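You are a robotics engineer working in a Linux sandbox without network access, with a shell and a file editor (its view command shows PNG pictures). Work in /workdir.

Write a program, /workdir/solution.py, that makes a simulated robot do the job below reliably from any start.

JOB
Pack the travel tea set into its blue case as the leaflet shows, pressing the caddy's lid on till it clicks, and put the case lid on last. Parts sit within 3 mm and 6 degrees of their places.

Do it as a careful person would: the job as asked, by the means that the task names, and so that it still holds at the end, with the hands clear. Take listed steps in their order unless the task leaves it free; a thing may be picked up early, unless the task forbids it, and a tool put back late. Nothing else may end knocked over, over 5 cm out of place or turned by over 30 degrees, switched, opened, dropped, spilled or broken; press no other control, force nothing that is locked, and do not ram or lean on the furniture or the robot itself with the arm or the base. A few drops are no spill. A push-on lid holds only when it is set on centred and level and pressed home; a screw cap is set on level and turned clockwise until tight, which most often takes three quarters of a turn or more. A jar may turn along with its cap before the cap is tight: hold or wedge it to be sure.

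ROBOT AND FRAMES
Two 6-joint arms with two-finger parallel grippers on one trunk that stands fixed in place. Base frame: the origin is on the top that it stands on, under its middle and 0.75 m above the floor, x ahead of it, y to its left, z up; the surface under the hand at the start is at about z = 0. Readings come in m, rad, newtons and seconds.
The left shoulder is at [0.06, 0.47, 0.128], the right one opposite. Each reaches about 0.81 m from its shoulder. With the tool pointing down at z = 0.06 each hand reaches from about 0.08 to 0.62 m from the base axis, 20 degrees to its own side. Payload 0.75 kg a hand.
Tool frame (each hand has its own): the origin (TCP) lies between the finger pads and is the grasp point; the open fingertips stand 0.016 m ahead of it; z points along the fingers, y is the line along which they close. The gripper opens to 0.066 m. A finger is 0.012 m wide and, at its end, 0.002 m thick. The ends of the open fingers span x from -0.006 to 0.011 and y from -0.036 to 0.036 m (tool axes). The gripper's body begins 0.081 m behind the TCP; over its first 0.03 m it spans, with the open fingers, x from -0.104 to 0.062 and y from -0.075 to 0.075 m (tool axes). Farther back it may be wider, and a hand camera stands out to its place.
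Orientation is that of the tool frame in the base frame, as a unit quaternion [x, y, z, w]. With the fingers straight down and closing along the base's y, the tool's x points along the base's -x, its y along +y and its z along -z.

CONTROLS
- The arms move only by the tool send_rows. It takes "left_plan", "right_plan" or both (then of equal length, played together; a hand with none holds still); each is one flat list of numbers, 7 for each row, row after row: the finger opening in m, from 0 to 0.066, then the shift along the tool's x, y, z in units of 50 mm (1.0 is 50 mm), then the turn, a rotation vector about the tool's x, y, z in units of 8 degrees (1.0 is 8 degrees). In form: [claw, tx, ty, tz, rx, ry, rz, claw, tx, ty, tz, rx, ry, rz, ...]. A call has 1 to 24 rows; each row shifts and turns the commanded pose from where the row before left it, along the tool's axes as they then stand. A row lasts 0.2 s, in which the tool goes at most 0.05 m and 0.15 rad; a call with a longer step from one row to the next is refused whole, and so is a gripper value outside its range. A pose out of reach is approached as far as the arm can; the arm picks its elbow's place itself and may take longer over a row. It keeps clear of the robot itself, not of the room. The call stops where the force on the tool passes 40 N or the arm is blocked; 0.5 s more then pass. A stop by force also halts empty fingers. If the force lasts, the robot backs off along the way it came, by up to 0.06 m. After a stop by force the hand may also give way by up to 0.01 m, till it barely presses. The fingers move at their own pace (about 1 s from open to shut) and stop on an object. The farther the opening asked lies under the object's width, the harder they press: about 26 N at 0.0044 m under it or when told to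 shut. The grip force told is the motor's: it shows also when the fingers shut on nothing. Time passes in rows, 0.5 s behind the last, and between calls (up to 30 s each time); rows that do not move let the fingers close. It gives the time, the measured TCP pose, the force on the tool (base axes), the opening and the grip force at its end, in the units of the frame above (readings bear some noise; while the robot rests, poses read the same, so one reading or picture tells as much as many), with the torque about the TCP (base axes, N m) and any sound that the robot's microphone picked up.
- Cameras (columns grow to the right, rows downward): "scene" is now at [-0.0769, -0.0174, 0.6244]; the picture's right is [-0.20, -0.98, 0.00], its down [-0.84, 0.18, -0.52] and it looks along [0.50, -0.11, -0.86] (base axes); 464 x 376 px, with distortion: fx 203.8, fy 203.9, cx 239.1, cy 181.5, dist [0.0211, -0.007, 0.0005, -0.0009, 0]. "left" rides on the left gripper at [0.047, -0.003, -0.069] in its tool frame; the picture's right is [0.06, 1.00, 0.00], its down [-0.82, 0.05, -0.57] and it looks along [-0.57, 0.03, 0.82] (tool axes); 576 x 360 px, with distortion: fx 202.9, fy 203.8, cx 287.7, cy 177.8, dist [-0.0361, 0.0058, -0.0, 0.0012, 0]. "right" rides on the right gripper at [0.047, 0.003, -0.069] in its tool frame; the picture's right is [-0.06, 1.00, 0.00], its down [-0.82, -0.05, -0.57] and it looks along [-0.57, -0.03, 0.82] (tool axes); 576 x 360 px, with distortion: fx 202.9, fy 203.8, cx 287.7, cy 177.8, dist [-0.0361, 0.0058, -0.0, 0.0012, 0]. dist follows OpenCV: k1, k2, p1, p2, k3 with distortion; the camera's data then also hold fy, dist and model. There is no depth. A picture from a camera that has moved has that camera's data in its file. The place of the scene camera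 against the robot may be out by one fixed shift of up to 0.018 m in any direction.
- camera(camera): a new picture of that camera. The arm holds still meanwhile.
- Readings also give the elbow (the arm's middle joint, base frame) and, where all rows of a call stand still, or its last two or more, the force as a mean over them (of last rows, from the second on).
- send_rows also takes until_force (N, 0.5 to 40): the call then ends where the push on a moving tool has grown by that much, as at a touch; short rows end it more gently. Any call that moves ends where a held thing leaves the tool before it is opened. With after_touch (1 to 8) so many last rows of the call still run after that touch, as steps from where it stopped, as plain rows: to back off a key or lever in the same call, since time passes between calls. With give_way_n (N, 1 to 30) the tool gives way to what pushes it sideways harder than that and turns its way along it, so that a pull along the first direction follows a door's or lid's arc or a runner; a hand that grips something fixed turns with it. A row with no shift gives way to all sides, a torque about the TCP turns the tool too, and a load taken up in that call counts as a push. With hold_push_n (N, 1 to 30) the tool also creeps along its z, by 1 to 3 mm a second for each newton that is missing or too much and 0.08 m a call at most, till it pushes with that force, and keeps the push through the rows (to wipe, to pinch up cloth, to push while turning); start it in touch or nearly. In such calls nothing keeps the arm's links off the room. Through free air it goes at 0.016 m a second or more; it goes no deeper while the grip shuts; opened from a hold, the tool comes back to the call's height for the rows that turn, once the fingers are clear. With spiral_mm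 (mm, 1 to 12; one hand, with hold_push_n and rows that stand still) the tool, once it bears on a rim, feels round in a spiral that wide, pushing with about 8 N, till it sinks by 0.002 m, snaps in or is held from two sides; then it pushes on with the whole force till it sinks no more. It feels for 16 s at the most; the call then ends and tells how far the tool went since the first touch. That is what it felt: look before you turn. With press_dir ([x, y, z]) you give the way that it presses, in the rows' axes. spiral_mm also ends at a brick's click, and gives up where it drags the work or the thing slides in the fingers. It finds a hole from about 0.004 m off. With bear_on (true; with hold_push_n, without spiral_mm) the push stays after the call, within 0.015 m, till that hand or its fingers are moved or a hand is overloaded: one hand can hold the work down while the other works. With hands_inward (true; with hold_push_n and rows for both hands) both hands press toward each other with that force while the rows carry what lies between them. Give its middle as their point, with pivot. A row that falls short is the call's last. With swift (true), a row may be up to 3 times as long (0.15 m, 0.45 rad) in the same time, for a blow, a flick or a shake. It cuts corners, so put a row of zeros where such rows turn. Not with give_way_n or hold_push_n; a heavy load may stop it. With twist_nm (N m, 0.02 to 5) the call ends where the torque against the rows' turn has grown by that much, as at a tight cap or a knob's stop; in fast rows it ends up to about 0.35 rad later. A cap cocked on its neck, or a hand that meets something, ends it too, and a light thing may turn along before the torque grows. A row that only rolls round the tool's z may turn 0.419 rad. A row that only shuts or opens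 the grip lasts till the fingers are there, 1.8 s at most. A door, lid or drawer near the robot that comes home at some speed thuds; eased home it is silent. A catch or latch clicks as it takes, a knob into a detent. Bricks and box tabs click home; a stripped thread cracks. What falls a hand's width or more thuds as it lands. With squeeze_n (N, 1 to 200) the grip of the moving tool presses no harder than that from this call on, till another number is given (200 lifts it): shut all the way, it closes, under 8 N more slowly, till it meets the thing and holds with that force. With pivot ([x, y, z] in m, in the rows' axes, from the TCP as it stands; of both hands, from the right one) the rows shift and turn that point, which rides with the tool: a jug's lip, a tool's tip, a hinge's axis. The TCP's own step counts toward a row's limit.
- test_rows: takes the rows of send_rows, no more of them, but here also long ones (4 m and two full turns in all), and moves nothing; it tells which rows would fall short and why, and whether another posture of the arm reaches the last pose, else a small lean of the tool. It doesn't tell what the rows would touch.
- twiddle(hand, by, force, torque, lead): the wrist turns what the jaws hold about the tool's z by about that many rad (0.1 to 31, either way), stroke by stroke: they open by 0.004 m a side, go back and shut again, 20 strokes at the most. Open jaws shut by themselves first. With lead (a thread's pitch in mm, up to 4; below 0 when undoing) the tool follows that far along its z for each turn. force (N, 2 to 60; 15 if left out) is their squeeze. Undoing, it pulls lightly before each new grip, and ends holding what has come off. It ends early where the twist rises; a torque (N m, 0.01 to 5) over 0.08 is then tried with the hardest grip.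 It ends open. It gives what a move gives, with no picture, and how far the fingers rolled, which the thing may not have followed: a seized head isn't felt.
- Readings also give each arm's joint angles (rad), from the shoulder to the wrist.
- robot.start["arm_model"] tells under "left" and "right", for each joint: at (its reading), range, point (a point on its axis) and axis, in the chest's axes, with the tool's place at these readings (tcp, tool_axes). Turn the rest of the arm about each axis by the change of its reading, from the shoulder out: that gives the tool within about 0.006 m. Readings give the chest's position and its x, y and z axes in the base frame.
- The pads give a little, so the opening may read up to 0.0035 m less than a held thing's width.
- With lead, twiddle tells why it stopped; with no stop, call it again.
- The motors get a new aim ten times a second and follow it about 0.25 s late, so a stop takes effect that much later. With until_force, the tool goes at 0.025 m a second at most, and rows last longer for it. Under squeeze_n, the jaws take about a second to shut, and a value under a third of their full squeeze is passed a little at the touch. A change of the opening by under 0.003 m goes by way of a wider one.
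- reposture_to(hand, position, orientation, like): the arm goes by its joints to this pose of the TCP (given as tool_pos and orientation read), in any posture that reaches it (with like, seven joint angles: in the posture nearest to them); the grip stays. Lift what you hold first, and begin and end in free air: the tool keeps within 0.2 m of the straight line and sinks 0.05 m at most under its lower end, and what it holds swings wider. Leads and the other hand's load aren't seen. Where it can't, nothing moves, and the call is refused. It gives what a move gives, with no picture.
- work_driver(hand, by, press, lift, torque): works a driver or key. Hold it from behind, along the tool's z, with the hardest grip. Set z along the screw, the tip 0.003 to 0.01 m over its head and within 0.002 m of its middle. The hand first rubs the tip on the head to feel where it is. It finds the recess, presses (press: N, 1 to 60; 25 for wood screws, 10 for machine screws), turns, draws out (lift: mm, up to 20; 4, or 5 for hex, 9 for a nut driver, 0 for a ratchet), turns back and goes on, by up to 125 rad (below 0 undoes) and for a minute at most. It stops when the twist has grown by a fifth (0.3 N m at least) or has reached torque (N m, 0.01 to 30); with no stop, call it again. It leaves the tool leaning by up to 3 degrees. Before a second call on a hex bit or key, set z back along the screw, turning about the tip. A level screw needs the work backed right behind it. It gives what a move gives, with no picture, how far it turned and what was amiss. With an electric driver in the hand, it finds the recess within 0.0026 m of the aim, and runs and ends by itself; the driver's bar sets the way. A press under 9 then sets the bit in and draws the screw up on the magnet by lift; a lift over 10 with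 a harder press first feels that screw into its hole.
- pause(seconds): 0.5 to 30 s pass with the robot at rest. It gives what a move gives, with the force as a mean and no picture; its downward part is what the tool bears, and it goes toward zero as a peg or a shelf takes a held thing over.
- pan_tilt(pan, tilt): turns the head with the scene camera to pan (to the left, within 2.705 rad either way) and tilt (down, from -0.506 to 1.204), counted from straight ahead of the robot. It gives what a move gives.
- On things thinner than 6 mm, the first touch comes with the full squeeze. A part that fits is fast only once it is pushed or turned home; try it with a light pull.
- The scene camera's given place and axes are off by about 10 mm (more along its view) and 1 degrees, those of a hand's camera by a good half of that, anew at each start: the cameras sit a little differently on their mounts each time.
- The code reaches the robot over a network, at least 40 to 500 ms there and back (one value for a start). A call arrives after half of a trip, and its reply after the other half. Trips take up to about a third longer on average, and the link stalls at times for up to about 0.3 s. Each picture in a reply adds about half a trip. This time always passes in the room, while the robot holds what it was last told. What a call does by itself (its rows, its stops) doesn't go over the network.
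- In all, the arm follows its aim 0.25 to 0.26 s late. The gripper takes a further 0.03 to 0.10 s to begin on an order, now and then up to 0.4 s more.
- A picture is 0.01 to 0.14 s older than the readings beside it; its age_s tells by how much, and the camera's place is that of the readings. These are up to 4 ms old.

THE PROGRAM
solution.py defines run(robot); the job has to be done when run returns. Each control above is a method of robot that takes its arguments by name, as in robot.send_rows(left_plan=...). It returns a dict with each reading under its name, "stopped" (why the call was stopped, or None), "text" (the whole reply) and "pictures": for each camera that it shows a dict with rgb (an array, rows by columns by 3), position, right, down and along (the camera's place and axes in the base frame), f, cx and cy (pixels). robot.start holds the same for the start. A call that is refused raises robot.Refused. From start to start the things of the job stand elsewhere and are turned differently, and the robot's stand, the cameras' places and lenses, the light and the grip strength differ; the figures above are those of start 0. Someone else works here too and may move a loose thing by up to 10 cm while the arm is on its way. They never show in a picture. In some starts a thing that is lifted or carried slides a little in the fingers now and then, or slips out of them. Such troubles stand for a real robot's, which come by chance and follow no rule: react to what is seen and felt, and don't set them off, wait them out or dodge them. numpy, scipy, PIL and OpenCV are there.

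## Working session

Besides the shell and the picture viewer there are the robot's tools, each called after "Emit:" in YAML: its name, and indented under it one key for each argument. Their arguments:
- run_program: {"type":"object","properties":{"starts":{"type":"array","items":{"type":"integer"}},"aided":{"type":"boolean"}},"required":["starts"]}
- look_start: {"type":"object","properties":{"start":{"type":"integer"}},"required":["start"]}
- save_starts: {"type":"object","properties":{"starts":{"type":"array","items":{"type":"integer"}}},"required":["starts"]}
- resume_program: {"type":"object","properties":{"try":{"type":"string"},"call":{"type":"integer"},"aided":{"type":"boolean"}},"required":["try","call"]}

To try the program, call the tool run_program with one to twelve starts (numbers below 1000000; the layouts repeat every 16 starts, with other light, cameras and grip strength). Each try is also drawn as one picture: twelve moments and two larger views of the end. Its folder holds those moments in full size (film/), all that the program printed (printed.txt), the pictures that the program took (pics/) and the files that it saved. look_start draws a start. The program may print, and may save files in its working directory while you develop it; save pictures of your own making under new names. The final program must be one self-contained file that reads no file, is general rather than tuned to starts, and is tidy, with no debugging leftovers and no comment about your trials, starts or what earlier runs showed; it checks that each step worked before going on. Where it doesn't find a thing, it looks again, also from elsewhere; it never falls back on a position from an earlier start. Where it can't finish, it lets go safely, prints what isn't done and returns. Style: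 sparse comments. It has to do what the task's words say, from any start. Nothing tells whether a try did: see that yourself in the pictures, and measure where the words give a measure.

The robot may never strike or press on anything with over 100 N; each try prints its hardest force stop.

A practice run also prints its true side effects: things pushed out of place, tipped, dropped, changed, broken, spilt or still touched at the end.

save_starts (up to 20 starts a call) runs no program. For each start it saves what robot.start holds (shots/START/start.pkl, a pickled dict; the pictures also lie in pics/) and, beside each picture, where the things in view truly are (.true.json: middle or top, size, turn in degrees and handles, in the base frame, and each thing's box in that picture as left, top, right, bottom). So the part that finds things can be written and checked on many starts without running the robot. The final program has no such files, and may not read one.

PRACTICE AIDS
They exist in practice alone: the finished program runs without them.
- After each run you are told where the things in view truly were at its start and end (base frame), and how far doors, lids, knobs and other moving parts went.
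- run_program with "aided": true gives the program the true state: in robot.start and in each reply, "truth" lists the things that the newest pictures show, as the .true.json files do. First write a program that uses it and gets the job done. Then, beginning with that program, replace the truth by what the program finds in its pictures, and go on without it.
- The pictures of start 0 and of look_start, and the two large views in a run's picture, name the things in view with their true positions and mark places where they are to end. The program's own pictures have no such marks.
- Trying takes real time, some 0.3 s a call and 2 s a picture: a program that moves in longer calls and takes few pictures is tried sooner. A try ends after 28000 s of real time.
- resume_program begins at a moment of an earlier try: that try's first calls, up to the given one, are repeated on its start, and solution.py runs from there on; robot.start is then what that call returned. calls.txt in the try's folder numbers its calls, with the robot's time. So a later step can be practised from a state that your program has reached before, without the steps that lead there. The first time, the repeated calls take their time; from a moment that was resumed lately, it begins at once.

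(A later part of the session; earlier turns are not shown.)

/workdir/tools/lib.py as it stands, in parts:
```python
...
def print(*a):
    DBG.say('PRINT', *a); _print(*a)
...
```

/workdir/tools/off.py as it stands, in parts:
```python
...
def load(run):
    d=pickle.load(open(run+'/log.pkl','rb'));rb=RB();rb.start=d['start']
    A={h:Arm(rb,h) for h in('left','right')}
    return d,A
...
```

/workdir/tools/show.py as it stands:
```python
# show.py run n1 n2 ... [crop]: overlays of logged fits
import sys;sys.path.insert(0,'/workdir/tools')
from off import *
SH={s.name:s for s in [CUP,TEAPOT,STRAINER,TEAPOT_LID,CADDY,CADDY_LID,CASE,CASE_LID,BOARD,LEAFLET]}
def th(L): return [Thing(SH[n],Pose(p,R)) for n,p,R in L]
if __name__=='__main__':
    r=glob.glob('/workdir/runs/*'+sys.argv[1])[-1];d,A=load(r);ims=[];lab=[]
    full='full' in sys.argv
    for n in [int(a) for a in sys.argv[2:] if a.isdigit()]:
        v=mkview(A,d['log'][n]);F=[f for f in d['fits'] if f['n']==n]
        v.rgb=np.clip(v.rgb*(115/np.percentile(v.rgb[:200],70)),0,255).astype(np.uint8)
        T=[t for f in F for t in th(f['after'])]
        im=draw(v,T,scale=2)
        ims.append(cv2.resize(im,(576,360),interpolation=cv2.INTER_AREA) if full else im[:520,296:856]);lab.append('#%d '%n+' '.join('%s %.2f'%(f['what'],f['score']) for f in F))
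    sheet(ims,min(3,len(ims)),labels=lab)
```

Emit:
run_program:
  starts: [15,19,22,23,24,25,27,28]
  aided: true

```text
start 15: the program ran to its end; ended at 256 s after 107 calls; force stops 1, the hardest at 40 N; side effects: none; picture: runs/018_start15/film.png
truly, at the start (base frame, m): green tea cup middle [0.126, 0.033, 0.02], turned 29.0 degrees; green tea cup middle [0.176, 0.138, 0.029], turned -37.0 degrees; green tea cup middle [0.215, 0.045, 0.029], turned -90.0 degrees; green tea cup middle [0.298, 0.106, 0.029], turned -93.0 degrees; green travel teapot middle [0.412, 0.215, 0.037], turned -110.0 degrees; steel tea strainer middle [0.385, 0.125, 0.033], turned -90.0 degrees; green teapot lid middle [0.3, 0.205, 0.023], turned -90.0 degrees; red tea caddy middle [0.215, -0.04, 0.04], turned -90.0 degrees; blue case lid middle [0.256, -0.301, 0.069], turned 0.0 degrees; gold caddy lid middle [0.158, -0.12, 0.017], turned -44.0 degrees; tea set case middle [0.35, -0.04, 0.023], turned -90.0 degrees; tea set work board middle [0.3, -0.07, 0.005], turned -90.0 degrees; wooden bead middle [0.243, 0.28, 0.021], turned 10.0 degrees; wooden bead middle [0.251, 0.293, 0.021], turned 135.0 degrees; wooden bead middle [0.229, 0.287, 0.021], turned -14.0 degrees; tea set leaflet middle [0.552, -0.06, 0.133], turned -90.0 degrees
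truly, at the end (base frame, m): green tea cup middle [0.126, 0.033, 0.02], turned 29.0 degrees; green tea cup middle [0.176, 0.138, 0.029], turned -37.0 degrees; green tea cup middle [0.215, 0.045, 0.029], turned -90.0 degrees; green tea cup middle [0.298, 0.106, 0.029], turned -93.0 degrees; green travel teapot middle [0.5, 0.239, 0.026], turned 152.0 degrees; steel tea strainer middle [0.383, 0.168, 0.032], turned -120.0 degrees; green teapot lid middle [0.3, 0.205, 0.023], turned -90.0 degrees; red tea caddy middle [0.215, -0.04, 0.04], turned -90.0 degrees; blue case lid middle [0.256, -0.301, 0.069], turned 0.0 degrees; gold caddy lid middle [0.158, -0.12, 0.017], turned -44.0 degrees; case lid middle [0.234, 0.331, 0.029], turned to -0.0 degrees (shut 0.0, open 170.0); wooden bead middle [0.195, 0.321, 0.021], turned 35.0 degrees; bead case middle [0.234, 0.331, 0.021], turned -117.0 degrees; upper notebook cover middle [0.287, 0.363, 0.014], turned to -0.0 degrees (shut 0.0, open 178.0); notebook middle [0.287, 0.363, 0.01], turned -72.0 degrees; wooden bead middle [0.251, 0.293, 0.021], turned 135.0 degrees
truly, parts that move: case lid turns from 0 (shut) to 170 (open) degrees: -0 at the start, -0 to -0 on the way, -0 at the end; upper notebook cover turns from 0 (shut) to 178 (open) degrees: -0 at the start, -0 to -0 on the way, -0 at the end; controller trigger turns from 0 (shut) to 16 (open) degrees: -0 at the start, -0 to -0 on the way, -0 at the end; round key a slides from 0 (shut) to 1 (open) mm: -0 at the start, -0 to -0 on the way, -0 at the end; round key b slides from 0 (shut) to 1 (open) mm: -0 at the start, -0 to -0 on the way, -0 at the end
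the teapot is not where it was
the teapot slipped out of the fingers
the teapot is turned otherwise than it seemed
the teapot is not where it was
the teapot is not where it was
the teapot is not where it was
the fingers met something on the way to the teapot
the teapot is not where it was
Not packed: teapot, strainer, teapot lid, cup, cup, cup, cup, caddy, caddy lid, case lid
real 542 s, cpu 78 s, 37 pictures, 70 calls, t=256

start 19: the program ran to its end; ended at 285 s after 125 calls; force stops 0; side effects: none; picture: runs/018_start19/film.png
truly, at the start (base frame, m): green tea cup middle [0.259, 0.193, 0.029], turned 104.0 degrees; green tea cup middle [0.204, 0.101, 0.029], turned -104.0 degrees; green tea cup middle [0.14, -0.031, 0.025], turned -14.0 degrees; green tea cup middle [0.345, 0.336, 0.02], turned -63.0 degrees; green travel teapot middle [0.422, 0.208, 0.037], turned -14.0 degrees; steel tea strainer middle [0.385, 0.125, 0.033], turned -90.0 degrees; green teapot lid middle [0.137, 0.213, 0.018], turned -52.0 degrees; red tea caddy middle [0.312, 0.125, 0.04], turned -2.0 degrees; blue case lid middle [0.212, -0.301, 0.069], turned -16.0 degrees; gold caddy lid middle [0.22, 0.031, 0.017], turned -70.0 degrees; tea set case middle [0.35, -0.04, 0.023], turned -90.0 degrees; tea set work board middle [0.3, -0.07, 0.005], turned -90.0 degrees; tea set leaflet middle [0.552, -0.06, 0.133], turned -90.0 degrees; wooden bead middle [0.238, 0.324, 0.021], turned 16.0 degrees; wooden bead middle [0.245, 0.338, 0.021], turned 141.0 degrees; wooden bead middle [0.223, 0.33, 0.021], turned -7.0 degrees
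truly, at the end (base frame, m): green tea cup middle [0.259, 0.193, 0.029], turned 104.0 degrees; green tea cup middle [0.204, 0.101, 0.029], turned -104.0 degrees; green tea cup middle [0.14, -0.031, 0.025], turned -14.0 degrees; green tea cup middle [0.345, 0.336, 0.02], turned -63.0 degrees; green travel teapot middle [0.381, 0.021, 0.045], turned -89.0 degrees; steel tea strainer middle [0.506, 0.206, 0.023], turned -26.0 degrees; green teapot lid middle [0.137, 0.213, 0.018], turned -52.0 degrees; red tea caddy middle [0.308, 0.127, 0.04], turned -2.0 degrees; blue case lid middle [0.212, -0.301, 0.069], turned -16.0 degrees; gold caddy lid middle [0.22, 0.031, 0.017], turned -70.0 degrees; case lid middle [0.224, 0.374, 0.029], turned to -0.0 degrees (shut 0.0, open 170.0); wooden bead middle [0.204, 0.369, 0.021], turned -169.0 degrees; bead case middle [0.224, 0.374, 0.021], turned -111.0 degrees; upper notebook cover middle [0.273, 0.412, 0.014], turned to -0.0 degrees (shut 0.0, open 178.0); notebook middle [0.273, 0.412, 0.01], turned -66.0 degrees; lower notebook cover middle [0.271, 0.41, 0.007], turned to -0.0 degrees (shut 0.0, open 178.0)
truly, parts that move: case lid turns from 0 (shut) to 170 (open) degrees: -0 at the start, -0 to -0 on the way, -0 at the end; round key a slides from 0 (shut) to 1 (open) mm: -0 at the start, -0 to -0 on the way, -0 at the end; controller trigger turns from 0 (shut) to 16 (open) degrees: -0 at the start, -0 to -0 on the way, -0 at the end; controller power key slides from 0 (shut) to 1 (open) mm: -0 at the start, -0 to -0 on the way, -0 at the end; thumb stick turns from 0 (shut) to 22 (open) degrees: 0 at the start, 0 to 0 on the way, 0 at the end; upper notebook cover turns from 0 (shut) to 178 (open) degrees: -0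 at the start, -0 to -0 on the way, -0 at the end; lower notebook cover turns from 0 (shut) to 178 (open) degrees: -0 at the start, -0 to -0 on the way, -0 at the end
the strainer slipped out of the fingers
neither hand can get the strainer to its place
the strainer is not where it was
the strainer is not where it was
the strainer is not where it was
the strainer is not where it was
the strainer is not where it was
the strainer is not where it was
Not packed: strainer, teapot lid, cup, cup, cup, cup, caddy, caddy lid, case lid
real 586 s, cpu 105 s, 38 pictures, 87 calls, t=285

start 22: the program ran to its end; ended at 552 s after 273 calls; force stops 0; side effects: none; picture: runs/018_start22/film.png
truly, at the start (base frame, m): green tea cup middle [0.223, -0.003, 0.029], turned 151.0 degrees; green tea cup middle [0.17, 0.075, 0.029], turned 130.0 degrees; green tea cup middle [0.065, -0.079, 0.02], turned 175.0 degrees; green tea cup middle [0.267, 0.076, 0.029], turned -20.0 degrees; green travel teapot middle [0.385, 0.148, 0.037], turned -90.0 degrees; steel tea strainer middle [0.307, 0.163, 0.033], turned -142.0 degrees; green teapot lid middle [0.056, 0.146, 0.014], turned 70.0 degrees; red tea caddy middle [0.132, -0.053, 0.035], turned -159.0 degrees; blue case lid middle [0.314, -0.414, 0.069], turned 60.0 degrees; gold caddy lid middle [0.235, -0.186, 0.017], turned 2.0 degrees; wooden bead middle [0.243, 0.23, 0.021], turned 10.0 degrees; tea set case middle [0.35, -0.09, 0.023], turned -90.0 degrees; wooden bead middle [0.251, 0.243, 0.021], turned 135.0 degrees; wooden bead middle [0.229, 0.237, 0.021], turned -14.0 degrees; wooden bead middle [0.257, 0.257, 0.021], turned -100.0 degrees; wooden bead middle [0.238, 0.25, 0.021], turned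 109.0 degrees
truly, at the end (base frame, m): green tea cup middle [0.223, -0.003, 0.029], turned 151.0 degrees; green tea cup middle [0.17, 0.075, 0.029], turned 130.0 degrees; green tea cup middle [0.065, -0.079, 0.02], turned 175.0 degrees; green tea cup middle [0.267, 0.076, 0.029], turned -20.0 degrees; green travel teapot middle [0.38, -0.03, 0.045], turned -92.0 degrees; steel tea strainer middle [0.38, -0.023, 0.061], turned 125.0 degrees; green teapot lid middle [0.225, 0.05, 0.023], turned -128.0 degrees; red tea caddy middle [0.132, -0.053, 0.035], turned -159.0 degrees; blue case lid middle [0.314, -0.414, 0.069], turned 60.0 degrees; gold caddy lid middle [0.235, -0.186, 0.017], turned 2.0 degrees; case lid middle [0.234, 0.281, 0.029], turned to -0.0 degrees (shut 0.0, open 170.0); upper notebook cover middle [0.287, 0.313, 0.014], turned to -0.0 degrees (shut 0.0, open 178.0); bead case middle [0.234, 0.281, 0.021], turned -117.0 degrees; notebook middle [0.287, 0.313, 0.01], turned -72.0 degrees; wooden bead middle [0.195, 0.271, 0.021], turned 35.0 degrees; lower notebook cover middle [0.286, 0.311, 0.007], turned to -0.0 degrees (shut 0.0, open 178.0)
truly, parts that move: case lid turns from 0 (shut) to 170 (open) degrees: -0 at the start, -0 to -0 on the way, -0 at the end; upper notebook cover turns from 0 (shut) to 178 (open) degrees: -0 at the start, -0 to -0 on the way, -0 at the end; lower notebook cover turns from 0 (shut) to 178 (open) degrees: -0 at the start, -0 to -0 on the way, -0 at the end
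the teapot slipped out of the fingers
the teapot lid slipped out of the fingers
the teapot lid is not to be found
the teapot lid is not to be found
the teapot lid is not where it was
the teapot lid is not where it was
the teapot lid is not where it was
the teapot lid is not where it was
the teapot lid is not where it was
Not packed: teapot lid, cup, cup, cup, cup, caddy, caddy lid, case lid
real 940 s, cpu 110 s, 85 pictures, 188 calls, t=552

start 23: the program ran to its end; ended at 916 s after 464 calls; force stops 0; side effects: none; picture: runs/018_start23/film.png
truly, at the start (base frame, m): green tea cup middle [0.284, 0.2, 0.029], turned -142.0 degrees; green tea cup middle [0.134, -0.175, 0.024], turned 118.0 degrees; green tea cup middle [0.214, 0.101, 0.029], turned 13.0 degrees; green tea cup middle [0.11, 0.225, 0.02], turned 144.0 degrees; green travel teapot middle [0.4, 0.211, 0.037], turned 57.0 degrees; steel tea strainer middle [0.375, 0.114, 0.033], turned -99.0 degrees; green teapot lid middle [0.142, -0.003, 0.019], turned -160.0 degrees; red tea caddy middle [0.233, -0.091, 0.04], turned -61.0 degrees; blue case lid middle [0.312, -0.311, 0.069], turned -36.0 degrees; gold caddy lid middle [0.132, 0.142, 0.008], turned 91.0 degrees; tea set case middle [0.35, -0.04, 0.023], turned -90.0 degrees; tea set work board middle [0.3, -0.07, 0.005], turned -90.0 degrees; tea set leaflet middle [0.552, -0.06, 0.133], turned -90.0 degrees; wooden bead middle [0.243, 0.28, 0.021], turned 10.0 degrees; wooden bead middle [0.251, 0.293, 0.021], turned 135.0 degrees; wooden bead middle [0.229, 0.287, 0.021], turned -14.0 degrees
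truly, at the end (base frame, m): green tea cup middle [0.314, 0.025, 0.037], turned -141.0 degrees; green tea cup middle [0.387, -0.044, 0.037], turned 119.0 degrees; green tea cup middle [0.071, -0.015, 0.022], turned 172.0 degrees; green tea cup middle [0.313, -0.044, 0.037], turned 118.0 degrees; green travel teapot middle [0.381, 0.019, 0.045], turned -90.0 degrees; steel tea strainer middle [0.382, 0.025, 0.061], turned 170.0 degrees; green teapot lid middle [0.383, 0.025, 0.091], turned -141.0 degrees; red tea caddy middle [0.233, -0.091, 0.04], turned -61.0 degrees; blue case lid middle [0.312, -0.311, 0.069], turned -36.0 degrees; gold caddy lid middle [0.132, 0.142, 0.008], turned 91.0 degrees; case lid middle [0.234, 0.331, 0.029], turned to -0.0 degrees (shut 0.0, open 170.0); bead case middle [0.234, 0.331, 0.021], turned -117.0 degrees; wooden bead middle [0.223, 0.307, 0.021], turned 85.0 degrees; upper notebook cover middle [0.287, 0.363, 0.014], turned to -0.0 degrees (shut 0.0, open 178.0); wooden bead middle [0.238, 0.3, 0.021], turned 109.0 degrees; wooden bead middle [0.2, 0.301, 0.021], turned -65.0 degrees
truly, parts that move: case lid turns from 0 (shut) to 170 (open) degrees: -0 at the start, -0 to -0 on the way, -0 at the end; upper notebook cover turns from 0 (shut) to 178 (open) degrees: -0 at the start, -0 to -0 on the way, -0 at the end; lower notebook cover turns from 0 (shut) to 178 (open) degrees: -0 at the start, -0 to -0 on the way, -0 at the end
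the teapot lid slipped out of the fingers
the cup is not where it was
the cup slipped out of the fingers
the cup is turned otherwise than it seemed
neither hand can get the cup to its place
neither hand can get the cup to its place
neither hand can get the cup to its place
neither hand can get the cup to its place
the cup is not where it was
the cup is not where it was
the cup is not where it was
neither hand can get the cup to its place
Not packed: cup, caddy, caddy lid, case lid
real 1581 s, cpu 216 s, 142 pictures, 322 calls, t=916

start 24: the program ran to its end; ended at 666 s after 458 calls; force stops 0; side effects: none; picture: runs/018_start24/film.png
truly, at the start (base frame, m): green tea cup middle [0.346, 0.329, 0.02], turned -34.0 degrees; green tea cup middle [0.144, 0.055, 0.026], turned -12.0 degrees; green tea cup middle [0.215, 0.095, 0.029], turned -90.0 degrees; green tea cup middle [0.14, -0.045, 0.025], turned -117.0 degrees; green travel teapot middle [0.385, 0.248, 0.037], turned -90.0 degrees; steel tea strainer middle [0.385, 0.175, 0.033], turned -90.0 degrees; green teapot lid middle [0.281, 0.184, 0.023], turned -154.0 degrees; red tea caddy middle [0.103, 0.197, 0.022], turned -98.0 degrees; blue case lid middle [0.298, -0.269, 0.069], turned 112.0 degrees; gold caddy lid middle [0.223, 0.013, 0.017], turned 115.0 degrees; tea set case middle [0.35, 0.01, 0.023], turned -90.0 degrees; tea set work board middle [0.3, -0.02, 0.005], turned -90.0 degrees; tea set leaflet middle [0.552, -0.01, 0.133], turned -90.0 degrees; wooden bead middle [0.243, 0.33, 0.021], turned 10.0 degrees; wooden bead middle [0.251, 0.343, 0.021], turned 135.0 degrees; wooden bead middle [0.229, 0.337, 0.021], turned -14.0 degrees
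truly, at the end (base frame, m): blue case lid middle [0.354, 0.01, 0.087], turned -89.0 degrees; case lid middle [0.234, 0.381, 0.029], turned to -0.0 degrees (shut 0.0, open 170.0); bead case middle [0.234, 0.381, 0.021], turned -117.0 degrees; upper notebook cover middle [0.287, 0.413, 0.014], turned to -0.0 degrees (shut 0.0, open 178.0); notebook middle [0.287, 0.413, 0.01], turned -72.0 degrees; scribble pad middle [0.245, -0.45, 0.004], turned -98.0 degrees; lower notebook cover middle [0.286, 0.411, 0.007], turned to -0.0 degrees (shut 0.0, open 178.0); notebook middle [0.286, 0.411, 0.003], turned -73.0 degrees; tissue roll middle [0.409, 0.532, 0.05], turned -82.0 degrees; marker cap middle [0.484, 0.464, 0.06], turned -168.0 degrees; plastic spatula middle [0.479, 0.407, 0.033], turned -149.0 degrees; blue jumbo whiteboard marker middle [0.489, 0.416, 0.043], turned -168.0 degrees; marker cap middle [0.479, 0.401, 0.017], turned -87.0 degrees; marker cap middle [0.5, 0.47, 0.05], turned -160.0 degrees; blue pocket whiteboard marker middle [0.505, 0.428, 0.039], turned -160.0 degrees; black pocket whiteboard marker middle [0.511, 0.44, 0.016], turned -89.0 degrees
truly, parts that move: case lid turns from 0 (shut) to 170 (open) degrees: -0 at the start, -0 to -0 on the way, -0 at the end; upper notebook cover turns from 0 (shut) to 178 (open) degrees: -0 at the start, -0 to -0 on the way, -0 at the end; lower notebook cover turns from 0 (shut) to 178 (open) degrees: -0 at the start, -0 to -0 on the way, -0 at the end
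the teapot is not where it was
the caddy is not where it was
the caddy is turned otherwise than it seemed
the caddy is not where it was
The tea set is packed.
real 1291 s, cpu 101 s, 101 pictures, 357 calls, t=666

start 25: the program ran to its end; ended at 440 s after 237 calls; force stops 0; side effects: none; picture: runs/018_start25/film.png
truly, at the start (base frame, m): green tea cup middle [0.143, 0.214, 0.026], turned -51.0 degrees; green tea cup middle [0.101, -0.113, 0.02], turned 9.0 degrees; green tea cup middle [0.217, -0.07, 0.029], turned -111.0 degrees; green tea cup middle [0.266, 0.128, 0.029], turned -98.0 degrees; green travel teapot middle [0.385, 0.198, 0.037], turned -90.0 degrees; steel tea strainer middle [0.385, 0.125, 0.033], turned -90.0 degrees; green teapot lid middle [0.3, 0.205, 0.023], turned -90.0 degrees; red tea caddy middle [0.128, 0.1, 0.031], turned -103.0 degrees; blue case lid middle [0.317, -0.302, 0.069], turned -79.0 degrees; gold caddy lid middle [0.141, -0.038, 0.013], turned 29.0 degrees; tea set case middle [0.35, -0.04, 0.023], turned -90.0 degrees; wooden bead middle [0.243, 0.28, 0.021], turned 10.0 degrees; tea set work board middle [0.3, -0.07, 0.005], turned -90.0 degrees; wooden bead middle [0.251, 0.293, 0.021], turned 135.0 degrees; wooden bead middle [0.229, 0.287, 0.021], turned -14.0 degrees; wooden bead middle [0.257, 0.307, 0.021], turned -100.0 degrees
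truly, at the end (base frame, m): green tea cup middle [0.142, 0.214, 0.026], turned -51.0 degrees; green tea cup middle [0.101, -0.113, 0.02], turned 9.0 degrees; green tea cup middle [0.219, -0.073, 0.029], turned -109.0 degrees; green tea cup middle [0.266, 0.128, 0.029], turned -98.0 degrees; green travel teapot middle [0.216, -0.021, 0.037], turned -127.0 degrees; steel tea strainer middle [0.409, 0.119, 0.032], turned -18.0 degrees; green teapot lid middle [0.3, 0.205, 0.023], turned -90.0 degrees; red tea caddy middle [0.128, 0.1, 0.031], turned -103.0 degrees; blue case lid middle [0.317, -0.302, 0.069], turned -79.0 degrees; gold caddy lid middle [0.141, -0.038, 0.013], turned 29.0 degrees; case lid middle [0.234, 0.331, 0.029], turned to -0.0 degrees (shut 0.0, open 170.0); wooden bead middle [0.2, 0.335, 0.021], turned 160.0 degrees; wooden bead middle [0.228, 0.321, 0.021], turned -150.0 degrees; bead case middle [0.234, 0.331, 0.021], turned -117.0 degrees; wooden bead middle [0.195, 0.321, 0.021], turned 35.0 degrees; wooden bead middle [0.209, 0.314, 0.021], turned 60.0 degrees
truly, parts that move: case lid turns from 0 (shut) to 170 (open) degrees: -0 at the start, -0 to -0 on the way, -0 at the end; upper notebook cover turns from 0 (shut) to 178 (open) degrees: -0 at the start, -0 to -0 on the way, -0 at the end; round key a slides from 0 (shut) to 1 (open) mm: -0 at the start, -0 to -0 on the way, -0 at the end
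the teapot slipped out of the fingers
the teapot is not where it was
the teapot is not where it was
the teapot is not where it was
the teapot is not to be found
the teapot is turned otherwise than it seemed
the teapot has shifted too far in the fingers
Not packed: teapot, strainer, teapot lid, cup, cup, cup, cup, caddy, caddy lid, case lid
real 838 s, cpu 118 s, 61 pictures, 176 calls, t=440

start 27: the program ran to its end; ended at 905 s after 397 calls; force stops 0; side effects: none; picture: runs/018_start27/film.png
truly, at the start (base frame, m): green tea cup middle [0.125, -0.015, 0.02], turned 39.0 degrees; green tea cup middle [0.127, 0.239, 0.02], turned 108.0 degrees; green tea cup middle [0.2, -0.013, 0.029], turned -100.0 degrees; green tea cup middle [0.364, 0.334, 0.02], turned -45.0 degrees; green travel teapot middle [0.251, 0.223, 0.037], turned 159.0 degrees; steel tea strainer middle [0.401, 0.191, 0.033], turned -68.0 degrees; green teapot lid middle [0.141, 0.092, 0.019], turned 103.0 degrees; red tea caddy middle [0.346, -0.144, 0.04], turned 127.0 degrees; blue case lid middle [0.311, -0.312, 0.069], turned -30.0 degrees; gold caddy lid middle [0.142, -0.109, 0.013], turned 64.0 degrees; tea set case middle [0.35, 0.01, 0.023], turned -90.0 degrees; tea set work board middle [0.3, -0.02, 0.005], turned -90.0 degrees; tea set leaflet middle [0.552, -0.01, 0.133], turned -90.0 degrees; wooden bead middle [0.243, 0.33, 0.021], turned 10.0 degrees; wooden bead middle [0.251, 0.343, 0.021], turned 135.0 degrees; wooden bead middle [0.229, 0.337, 0.021], turned -14.0 degrees
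truly, at the end (base frame, m): green tea cup middle [0.125, -0.015, 0.02], turned 39.0 degrees; green tea cup middle [0.127, 0.239, 0.02], turned 108.0 degrees; green tea cup middle [0.2, -0.013, 0.029], turned -100.0 degrees; green tea cup middle [0.364, 0.334, 0.02], turned -45.0 degrees; green travel teapot middle [0.381, 0.069, 0.045], turned -91.0 degrees; steel tea strainer middle [0.381, 0.075, 0.061], turned -158.0 degrees; green teapot lid middle [0.292, 0.083, 0.051], turned 52.0 degrees; red tea caddy middle [0.346, -0.144, 0.04], turned 127.0 degrees; blue case lid middle [0.311, -0.312, 0.069], turned -30.0 degrees; gold caddy lid middle [0.142, -0.109, 0.013], turned 64.0 degrees; case lid middle [0.234, 0.381, 0.029], turned to -0.0 degrees (shut 0.0, open 170.0); wooden bead middle [0.209, 0.364, 0.021], turned 60.0 degrees; wooden bead middle [0.195, 0.371, 0.021], turned 35.0 degrees; bead case middle [0.234, 0.381, 0.021], turned -117.0 degrees; wooden bead middle [0.2, 0.351, 0.021], turned -65.0 degrees; upper notebook cover middle [0.287, 0.413, 0.014], turned to -0.0 degrees (shut 0.0, open 178.0)
truly, parts that move: case lid turns from 0 (shut) to 170 (open) degrees: -0 at the start, -0 to -0 on the way, -0 at the end; upper notebook cover turns from 0 (shut) to 178 (open) degrees: -0 at the start, -0 to -0 on the way, -0 at the end; lower notebook cover turns from 0 (shut) to 178 (open) degrees: -0 at the start, -0 to -0 on the way, -0 at the end
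the teapot lid slipped out of the fingers
the teapot lid is not to be found
the teapot lid is not to be found
the teapot lid is not to be found
the teapot lid is not to be found
the teapot lid is not to be found
the teapot lid is not to be found
the teapot lid is not to be found
Not packed: teapot lid, cup, cup, cup, cup, caddy, caddy lid, case lid
real 1524 s, cpu 279 s, 148 pictures, 249 calls, t=905

start 28: the program ran to its end; ended at 1214 s after 814 calls; force stops 0; side effects: none; picture: runs/018_start28/film.png
truly, at the start (base frame, m): green tea cup middle [0.23, 0.195, 0.029], turned 35.0 degrees; green tea cup middle [0.141, 0.049, 0.025], turned -42.0 degrees; green tea cup middle [0.137, 0.133, 0.024], turned 58.0 degrees; green tea cup middle [0.359, 0.111, 0.029], turned 169.0 degrees; green travel teapot middle [0.456, 0.208, 0.035], turned 162.0 degrees; steel tea strainer middle [0.086, -0.095, 0.024], turned 9.0 degrees; green teapot lid middle [0.35, 0.258, 0.02], turned 168.0 degrees; red tea caddy middle [0.358, -0.205, 0.04], turned -13.0 degrees; blue case lid middle [0.316, -0.357, 0.069], turned 163.0 degrees; gold caddy lid middle [0.234, -0.103, 0.017], turned -2.0 degrees; tea set case middle [0.35, -0.04, 0.023], turned -90.0 degrees; tea set work board middle [0.3, -0.07, 0.005], turned -90.0 degrees; tea set leaflet middle [0.552, -0.06, 0.133], turned -90.0 degrees; wooden bead middle [0.243, 0.28, 0.021], turned 10.0 degrees; wooden bead middle [0.251, 0.293, 0.021], turned 135.0 degrees; wooden bead middle [0.229, 0.287, 0.021], turned -14.0 degrees
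truly, at the end (base frame, m): blue case lid middle [0.349, -0.05, 0.087], turned 88.0 degrees; case lid middle [0.234, 0.331, 0.029], turned to -0.0 degrees (shut 0.0, open 170.0); wooden bead middle [0.228, 0.321, 0.021], turned -150.0 degrees; wooden bead middle [0.195, 0.321, 0.021], turned 35.0 degrees; bead case middle [0.234, 0.331, 0.021], turned -117.0 degrees; wooden bead middle [0.209, 0.314, 0.021], turned 60.0 degrees; wooden bead middle [0.223, 0.307, 0.021], turned 85.0 degrees; wooden bead middle [0.186, 0.308, 0.021], turned -90.0 degrees; upper notebook cover middle [0.287, 0.363, 0.014], turned to -0.0 degrees (shut 0.0, open 178.0); wooden bead middle [0.2, 0.301, 0.021], turned -65.0 degrees; notebook middle [0.287, 0.363, 0.01], turned -72.0 degrees; wooden bead middle [0.229, 0.287, 0.021], turned -14.0 degrees; lower notebook cover middle [0.286, 0.361, 0.007], turned to -0.0 degrees (shut 0.0, open 178.0); notebook middle [0.286, 0.361, 0.003], turned -73.0 degrees; scribble pad middle [0.245, -0.5, 0.004], turned -98.0 degrees; tissue roll middle [0.409, 0.482, 0.05], turned -82.0 degrees
truly, parts that move: case lid turns from 0 (shut) to 170 (open) degrees: -0 at the start, -0 to -0 on the way, -0 at the end; upper notebook cover turns from 0 (shut) to 178 (open) degrees: -0 at the start, -0 to -0 on the way, -0 at the end; round key a slides from 0 (shut) to 1 (open) mm: -0 at the start, -0 to -0 on the way, -0 at the end; lower notebook cover turns from 0 (shut) to 178 (open) degrees: -0 at the start, -0 to -0 on the way, -0 at the end
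the strainer slipped out of the fingers
the caddy is turned otherwise than it seemed
the caddy does not go in
the caddy is not where it was
the caddy lid is not where it was
the case lid slipped out of the fingers
the case lid is not where it was
the case lid is not where it was
the case lid caught on something
the case lid caught on something
the case lid is not where it was
the case lid is not where it was
The tea set is packed.
real 2185 s, cpu 178 s, 206 pictures, 608 calls, t=1214
```

```bash
cd /workdir && grep -H -E "DROP|left the tool" runs/01[2568]*/debug.txt | cut -c1-150; echo; for s in 15 19; do echo "== $s"; awk '/DROP|left the tool/{f=1} f' runs/018_start$s/debug.txt | grep -v -E "down|free|checkpoint" | cut -c1-170 | head -42; done
```

```text
runs/012_start1/debug.txt: 984    TEXT stopped in row 9 (right hand): the held thing left the tool; the commanded pose is now the measured one
runs/012_start5/debug.txt: 196    TEXT stopped in row 8 (left hand): the held thing left the tool; the commanded pose is now the measured one
runs/012_start5/debug.txt: 548    TEXT stopped in row 7 (right hand): the held thing left the tool; the commanded pose is now the measured one
runs/012_start5/debug.txt: 583    TEXT stopped in row 10 (right hand): the held thing left the tool; the commanded pose is now the measured one
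runs/015_start5/debug.txt: 382    TEXT stopped in row 8 (right hand): the held thing left the tool; the commanded pose is now the measured one
runs/016_start15/debug.txt: 115    TEXT stopped in row 12 (left hand): the held thing left the tool; the commanded pose is now the measured one
runs/018_start15/debug.txt: 120 DROP teapot 0.27 [390.1 148.9  71.5]
runs/018_start19/debug.txt: 154 DROP strainer 0.33 [382.5  94.4  98.2]
runs/018_start22/debug.txt: 120 DROP teapot 0.21 [379.3 114.3  60.2]
runs/018_start22/debug.txt: 256 DROP teapot lid 0.56 [229.5  50.9 106.1]
runs/018_start23/debug.txt: 120 DROP teapot 0.39 [385.9 138.5  75.8]
runs/018_start23/debug.txt: 209 DROP teapot lid 0.20 [195.3   7.2 100.8]
runs/018_start23/debug.txt: 404 DROP cup 0.19 [232.4  75.3  74.9]
runs/018_start25/debug.txt: 117 DROP teapot 0.16 [384.8 177.6  73.7]
runs/018_start27/debug.txt: 201 DROP teapot lid 0.63 [290.6  85.6  96.7]
runs/018_start28/debug.txt: 163 DROP strainer 0.51 [235.3 -34.2  97.0]
runs/018_start28/debug.txt: 479 DROP caddy 0.70 [ 371.4 -143.1   58.2]
runs/018_start28/debug.txt: 692 DROP case lid 0.39 [ 316.0 -250.3  117.8]

== 15
 120 DROP teapot 0.27 [390.1 148.9  71.5]
 125 PRINT the teapot slipped out of the fingers
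 142   discover teapot:0.26 [480.8 250.7  25.7]
 142 PLAN teapot at [482.9 253.3  22.4] tilt 64 left cost 18.1 pitch -50 yaw -20->-15 RELAY
 150   #21 look teapot s=0.29 n=0 [-1.1 -7.0 -3.1] [-85.9 -30.1  45.9]
 150 PRINT the teapot is turned otherwise than it seemed
 150 PLAN teapot at [498.2 212.0  27.5] tilt 82 left cost 12.4 pitch 20 yaw -88->-165 RELAY
 156   #22 look teapot s=0.02 n=26 [ 0.2 -0.7  1.1] [-1.2 -1.7 -0.3]
 156   discover
 156 PRINT the teapot is not where it was
 172   discover teapot:0.27 [531.5 223.1  33.4]
 172 PLAN teapot at [531.4 223.0  33.1] tilt 85 left cost 15.3 pitch 40 yaw -26->150 RELAY
 181   #26 look teapot s=0.19 n=0 [-6.1  6.4  1.9] [-45.5  85.0 -60.4]
 181   discover
 181 PRINT the teapot is not where it was
 196   discover teapot:0.52 [499.1 212.7  26.8]
 196 PLAN teapot at [499.0 212.6  27.2] tilt 80 left cost 13.3 pitch 20 yaw -124->-165 RELAY
 210   #30 look teapot s=0.00 n=18 [ 0.1 -1.2 -0.4] [-1.2 -1.6 -0.2]
 210   discover
 210 PRINT the teapot is not where it was
 225   discover teapot:0.32 [498.8 211.7  27.1]
 225 PLAN teapot at [498.8 211.7  27.0] tilt 82 left cost 14.5 pitch -40 yaw 73->-30 RELAY
 234   #34 look teapot s=0.33 n=54 [-0.5 -0.8  0.5] [0.3 0.4 0.2]
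 235   #35 look teapot s=0.29 n=101 [ 0.0  0.1 -0.0] [-0.3 -0.6 -0.0]
 240    TEXT stops so far: 1, the hardest at 40 N | stopped in row 2 (left hand): the force on the tool passed its limit at 40 N (the readings are from after the stop); t
 242    TEXT stops so far: 1, the hardest at 40 N
 242    TEXT stops so far: 1, the hardest at 40 N
 242 PRINT the fingers met something on the way to the teapot
 242 PLAN teapot at [498.4 210.9  27.4] tilt 82 left cost 14.7 pitch 20 yaw -81->-165 RELAY
 248    TEXT stops so far: 1, the hardest at 40 N
 250    TEXT stops so far: 1, the hardest at 40 N
 250   #36 look teapot s=0.01 n=32 [-0.7 -2.1  1.7] [-2.8 -1.2 -1.0]
 250   discover
 250 PRINT the teapot is not where it was
 252    TEXT stops so far: 1, the hardest at 40 N
 256    TEXT stops so far: 1, the hardest at 40 N
 256 PRINT Not packed: teapot, strainer, teapot lid, cup, cup, cup, cup, caddy, caddy lid, case lid
 256 PRINT real 542 s, cpu 78 s, 37 pictures, 70 calls, t=256
== 19
 154 DROP strainer 0.33 [382.5  94.4  98.2]
 156    TEXT heard: thud
 159 PRINT the strainer slipped out of the fingers
 175   discover strainer:0.52 [506.0 165.7  33.7]
 175 PRINT neither hand can get the strainer to its place
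 197   discover strainer:0.27 [507.4 187.2  20.7]
 197 PLAN strainer at [507.4 187.2  20.7] tilt 72 left cost 11.8 pitch 20 yaw -79->165 RELAY
 211   #29 look strainer s=0.26 n=0 [ 6.2 21.0  1.3] [88.7 12.7  2.9]
 211   discover strainer:0.26 [502.2 241.1   7.4]
 211 PRINT the strainer is not where it was
 211 PLAN strainer at [502.2 241.1   7.4] tilt 19 left cost 3.8 pitch -9 yaw -90->-14 direct
 217   #30 look strainer s=0.14 n=0 [ -0.2 -26.6  -3.4] [-32.5   7.5   0.6]
 217   discover
 217 PRINT the strainer is not where it was
 235   discover strainer:0.28 [506.9 202.3  20.2]
 235 PLAN strainer at [506.9 202.3  20.2] tilt 84 left cost 12.7 pitch 60 yaw 89->-180 RELAY
 247   #34 look strainer s=0.10 n=16 [ 0.8  0.6 -2.3] [-4.2  0.1  0.7]
 247   discover strainer:0.34 [542.4 120.2  45.0]
 247 PRINT the strainer is not where it was
 247 PLAN strainer at [542.4 120.2  45.0] tilt 114 left cost 28.7 pitch 60 yaw -89->-165 RELAY
 259   #35 look strainer s=0.08 n=13 [ 1.9  0.0 -1.6] [5.2 1.4 3.1]
 259   discover strainer:0.39 [503.3 240.4   5.1]
 259 PRINT the strainer is not where it was
 259 PLAN strainer at [503.3 240.4   5.1] tilt 20 left cost 5.3 pitch 18 yaw 119->76 direct
 270   #36 look strainer s=0.20 n=0 [  0.3 -16.5  -0.7] [-110.0  -12.7    0.8]
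 270   discover strainer:0.37 [575.4 212.8  29.1]
 270 PRINT the strainer is not where it was
 270 PLAN strainer at [575.4 212.8  29.1] tilt 69 left cost 11.5 pitch -20 yaw 130->15 RELAY
 276   #37 look strainer s=0.18 n=0 [-5.4 18.8  7.2] [-39.6 -26.3  -3.5]
 276   discover
 276 PRINT the strainer is not where it was
 285 PRINT Not packed: strainer, teapot lid, cup, cup, cup, cup, caddy, caddy lid, case lid
 285 PRINT real 586 s, cpu 105 s, 38 pictures, 87 calls, t=285
```

```bash
cd /workdir && python3 tools/show.py 018_start15 18 21 22 27 30 34 full && cp v/a.png v/b.png && python3 tools/show.py 018_start19 23 26 29 31 34 35 full
```

```text
(no output)
```

View /workdir/v/b.png

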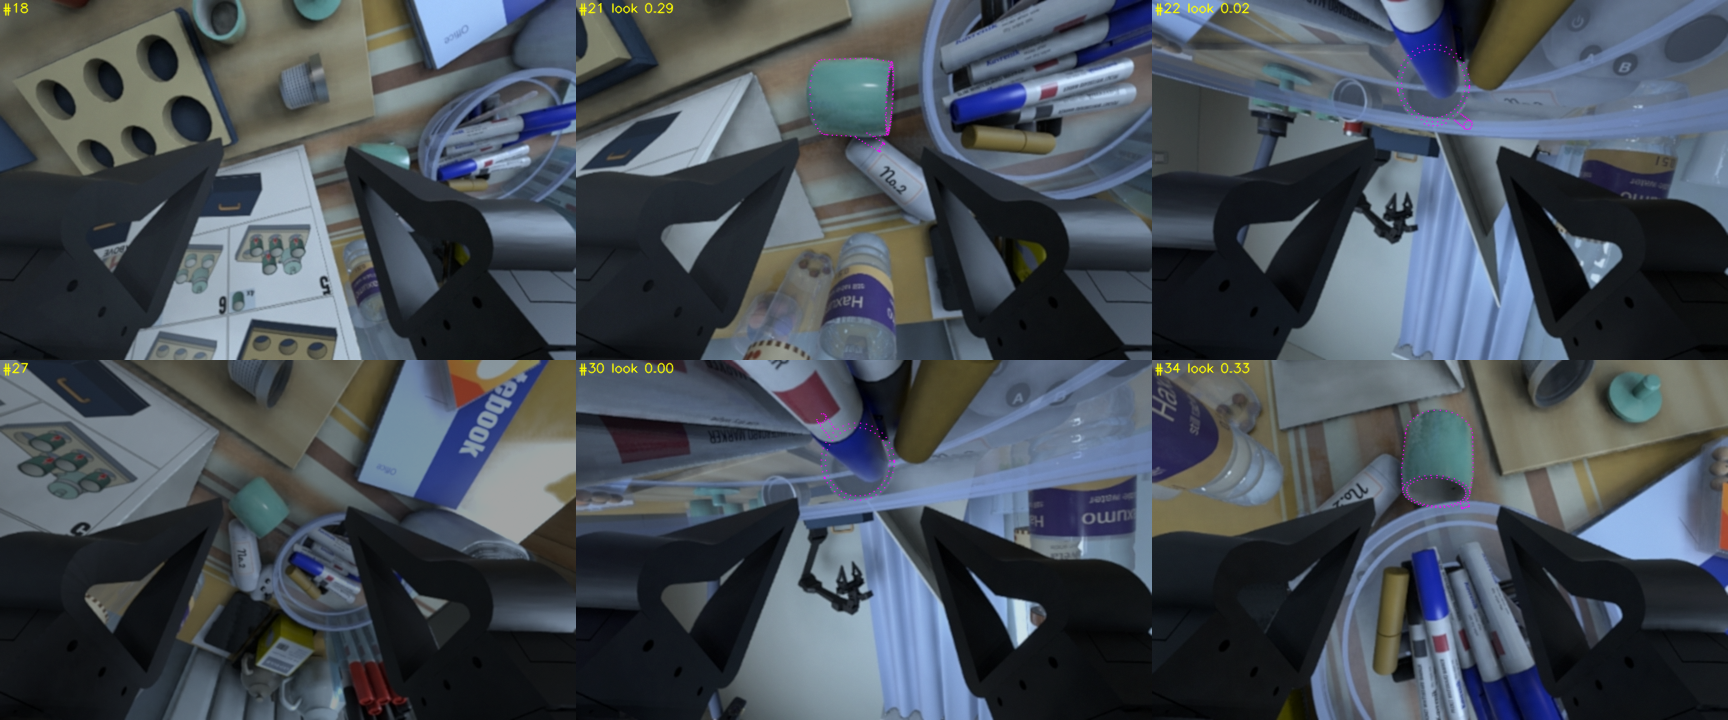

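View /workdir/v/a.png

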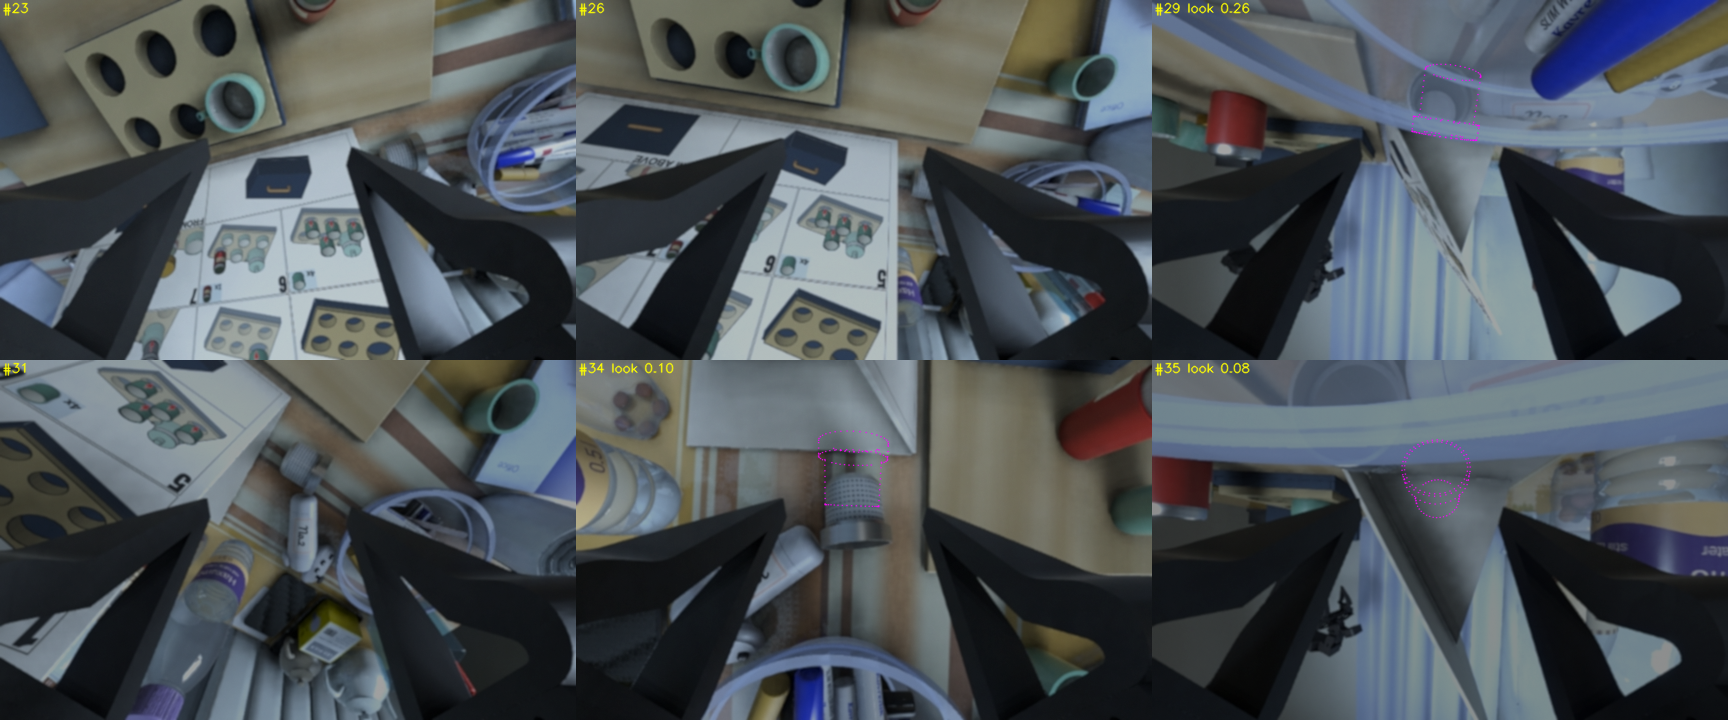

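```bash
cd /workdir && for s in 22 27; do echo "== $s"; awk '/DROP teapot lid/{f=1} f' runs/018_start$s/debug.txt | grep -v -E "down|free|checkpoint" | cut -c1-150 | head -32; done; python3 - <<'E'
import pickle
for s in (22,27):
    d=pickle.load(open(f'runs/018_start{s}/log.pkl','rb'))
    print(s,[(i,round(e['t'])) for i,e in enumerate(d['log'])][28:50], list(d['states']))
    print([t for t in d['log'][-1]['truth'] if t['name']=='green teapot lid'])
E
```

```text
== 22
 256 DROP teapot lid 0.56 [229.5  50.9 106.1]
 259 PRINT the teapot lid slipped out of the fingers
 276   discover
 312   discover
 342   discover
 342 PRINT the teapot lid is not to be found
 366   discover
 401   discover
 432   discover
 432 PRINT the teapot lid is not to be found
 454   discover
 487   discover teapot lid:0.26 [221.8  46.0  14.6]
 487 PLAN teapot lid at [221.8  46.0  14.6] tilt 32 right cost 1.5 pitch 9 yaw 74->178 direct
 501   #80 look teapot lid s=0.28 n=0 [-1.0  8.2  7.1] [-68.1  18.4  15.8]
 501   discover teapot lid:0.25 [202.2  14.7   8.7]
 501 PRINT the teapot lid is not where it was
 505 PLAN teapot lid at [202.2  14.7   8.7] tilt 37 left cost 3.6 pitch 18 yaw -58->88 direct
 512   #81 look teapot lid s=0.20 n=0 [17.4  0.3 -0.6] [31.6 -2.0  2.3]
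 512   discover teapot lid:0.36 [243.5 -44.5   6.7]
 512 PRINT the teapot lid is not where it was
 515 PLAN teapot lid at [243.5 -44.5   6.7] tilt 27 right cost 2.6 pitch -9 yaw -14->13 direct
 522   #82 look teapot lid s=0.00 n=3 [ 0.1 -0.4  0.2] [-1.0 -1.0  0.0]
 522   discover teapot lid:0.27 [213.1  32.6  43.3]
 522 PRINT the teapot lid is not where it was
 522 PLAN teapot lid at [213.1  32.6  43.3] tilt 75 left cost 13.0 pitch 30 yaw -135->150 RELAY
 534   #83 look teapot lid s=0.17 n=0 [-16.6 -14.9  -7.1] [ 79.0 -28.8 -43.9]
 534   discover teapot lid:0.39 [184.4  36.4   7.2]
 534 PRINT the teapot lid is not where it was
 534 PLAN teapot lid at [184.4  36.4   7.2] tilt 24 right cost 1.8 pitch 0 yaw 104->-62 direct
 546   #84 look teapot lid s=0.00 n=6 [-2.3 -0.2 -0.8] [-2.2 -0.1 -0.9]
 546   discover
 546 PRINT the teapot lid is not where it was
== 27
 201 DROP teapot lid 0.63 [290.6  85.6  96.7]
 204 PRINT the teapot lid slipped out of the fingers
 221   discover
 257   discover
 292   discover
 292 PRINT the teapot lid is not to be found
 318   discover
 355   discover
 390   discover
 390 PRINT the teapot lid is not to be found
 419   discover
 456   discover
 490   discover
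 490 PRINT the teapot lid is not to be found
 514   discover
 550   discover
 583   discover
 583 PRINT the teapot lid is not to be found
 610   discover
 648   discover
 684   discover
 684 PRINT the teapot lid is not to be found
 713   discover
 752   discover
 788   discover
 788 PRINT the teapot lid is not to be found
 816   discover
 852   discover
 888   discover
 888 PRINT the teapot lid is not to be found
 905 PRINT Not packed: teapot lid, cup, cup, cup, cup, caddy, caddy lid, case lid
 905 PRINT real 1524 s, cpu 279 s, 148 pictures, 249 calls, t=905
22 [(28, 198), (29, 210), (30, 214), (31, 237), (32, 242), (33, 243), (34, 252), (35, 266), (36, 270), (37, 276), (38, 287), (39, 290), (40, 293), (41, 297), (42, 303), (43, 305), (44, 309), (45, 312), (46, 324), (47, 327), (48, 331), (49, 337)] [32, 51, 91, 132, 149, 188, 227, 256, 260, 263, 267]
[{'name': 'green teapot lid', 'centre': [0.225, 0.05, 0.023], 'size': [0.052, 0.052, 0.027], 'yaw': -128.0, 'tilt': 140, 'foot_top_z': [-0.01, 0.056]}]
27 [(28, 197), (29, 211), (30, 214), (31, 221), (32, 234), (33, 237), (34, 240), (35, 244), (36, 249), (37, 251), (38, 255), (39, 257), (40, 275), (41, 278), (42, 281), (43, 287), (44, 289), (45, 292), (46, 308), (47, 311), (48, 318), (49, 332)] [32, 69, 104, 121, 160, 200, 239, 278, 317, 357]
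[{'name': 'green teapot lid', 'centre': [0.292, 0.083, 0.051], 'size': [0.052, 0.052, 0.027], 'yaw': 52.0, 'tilt': 0, 'foot_top_z': [0.037, 0.064]}]
```

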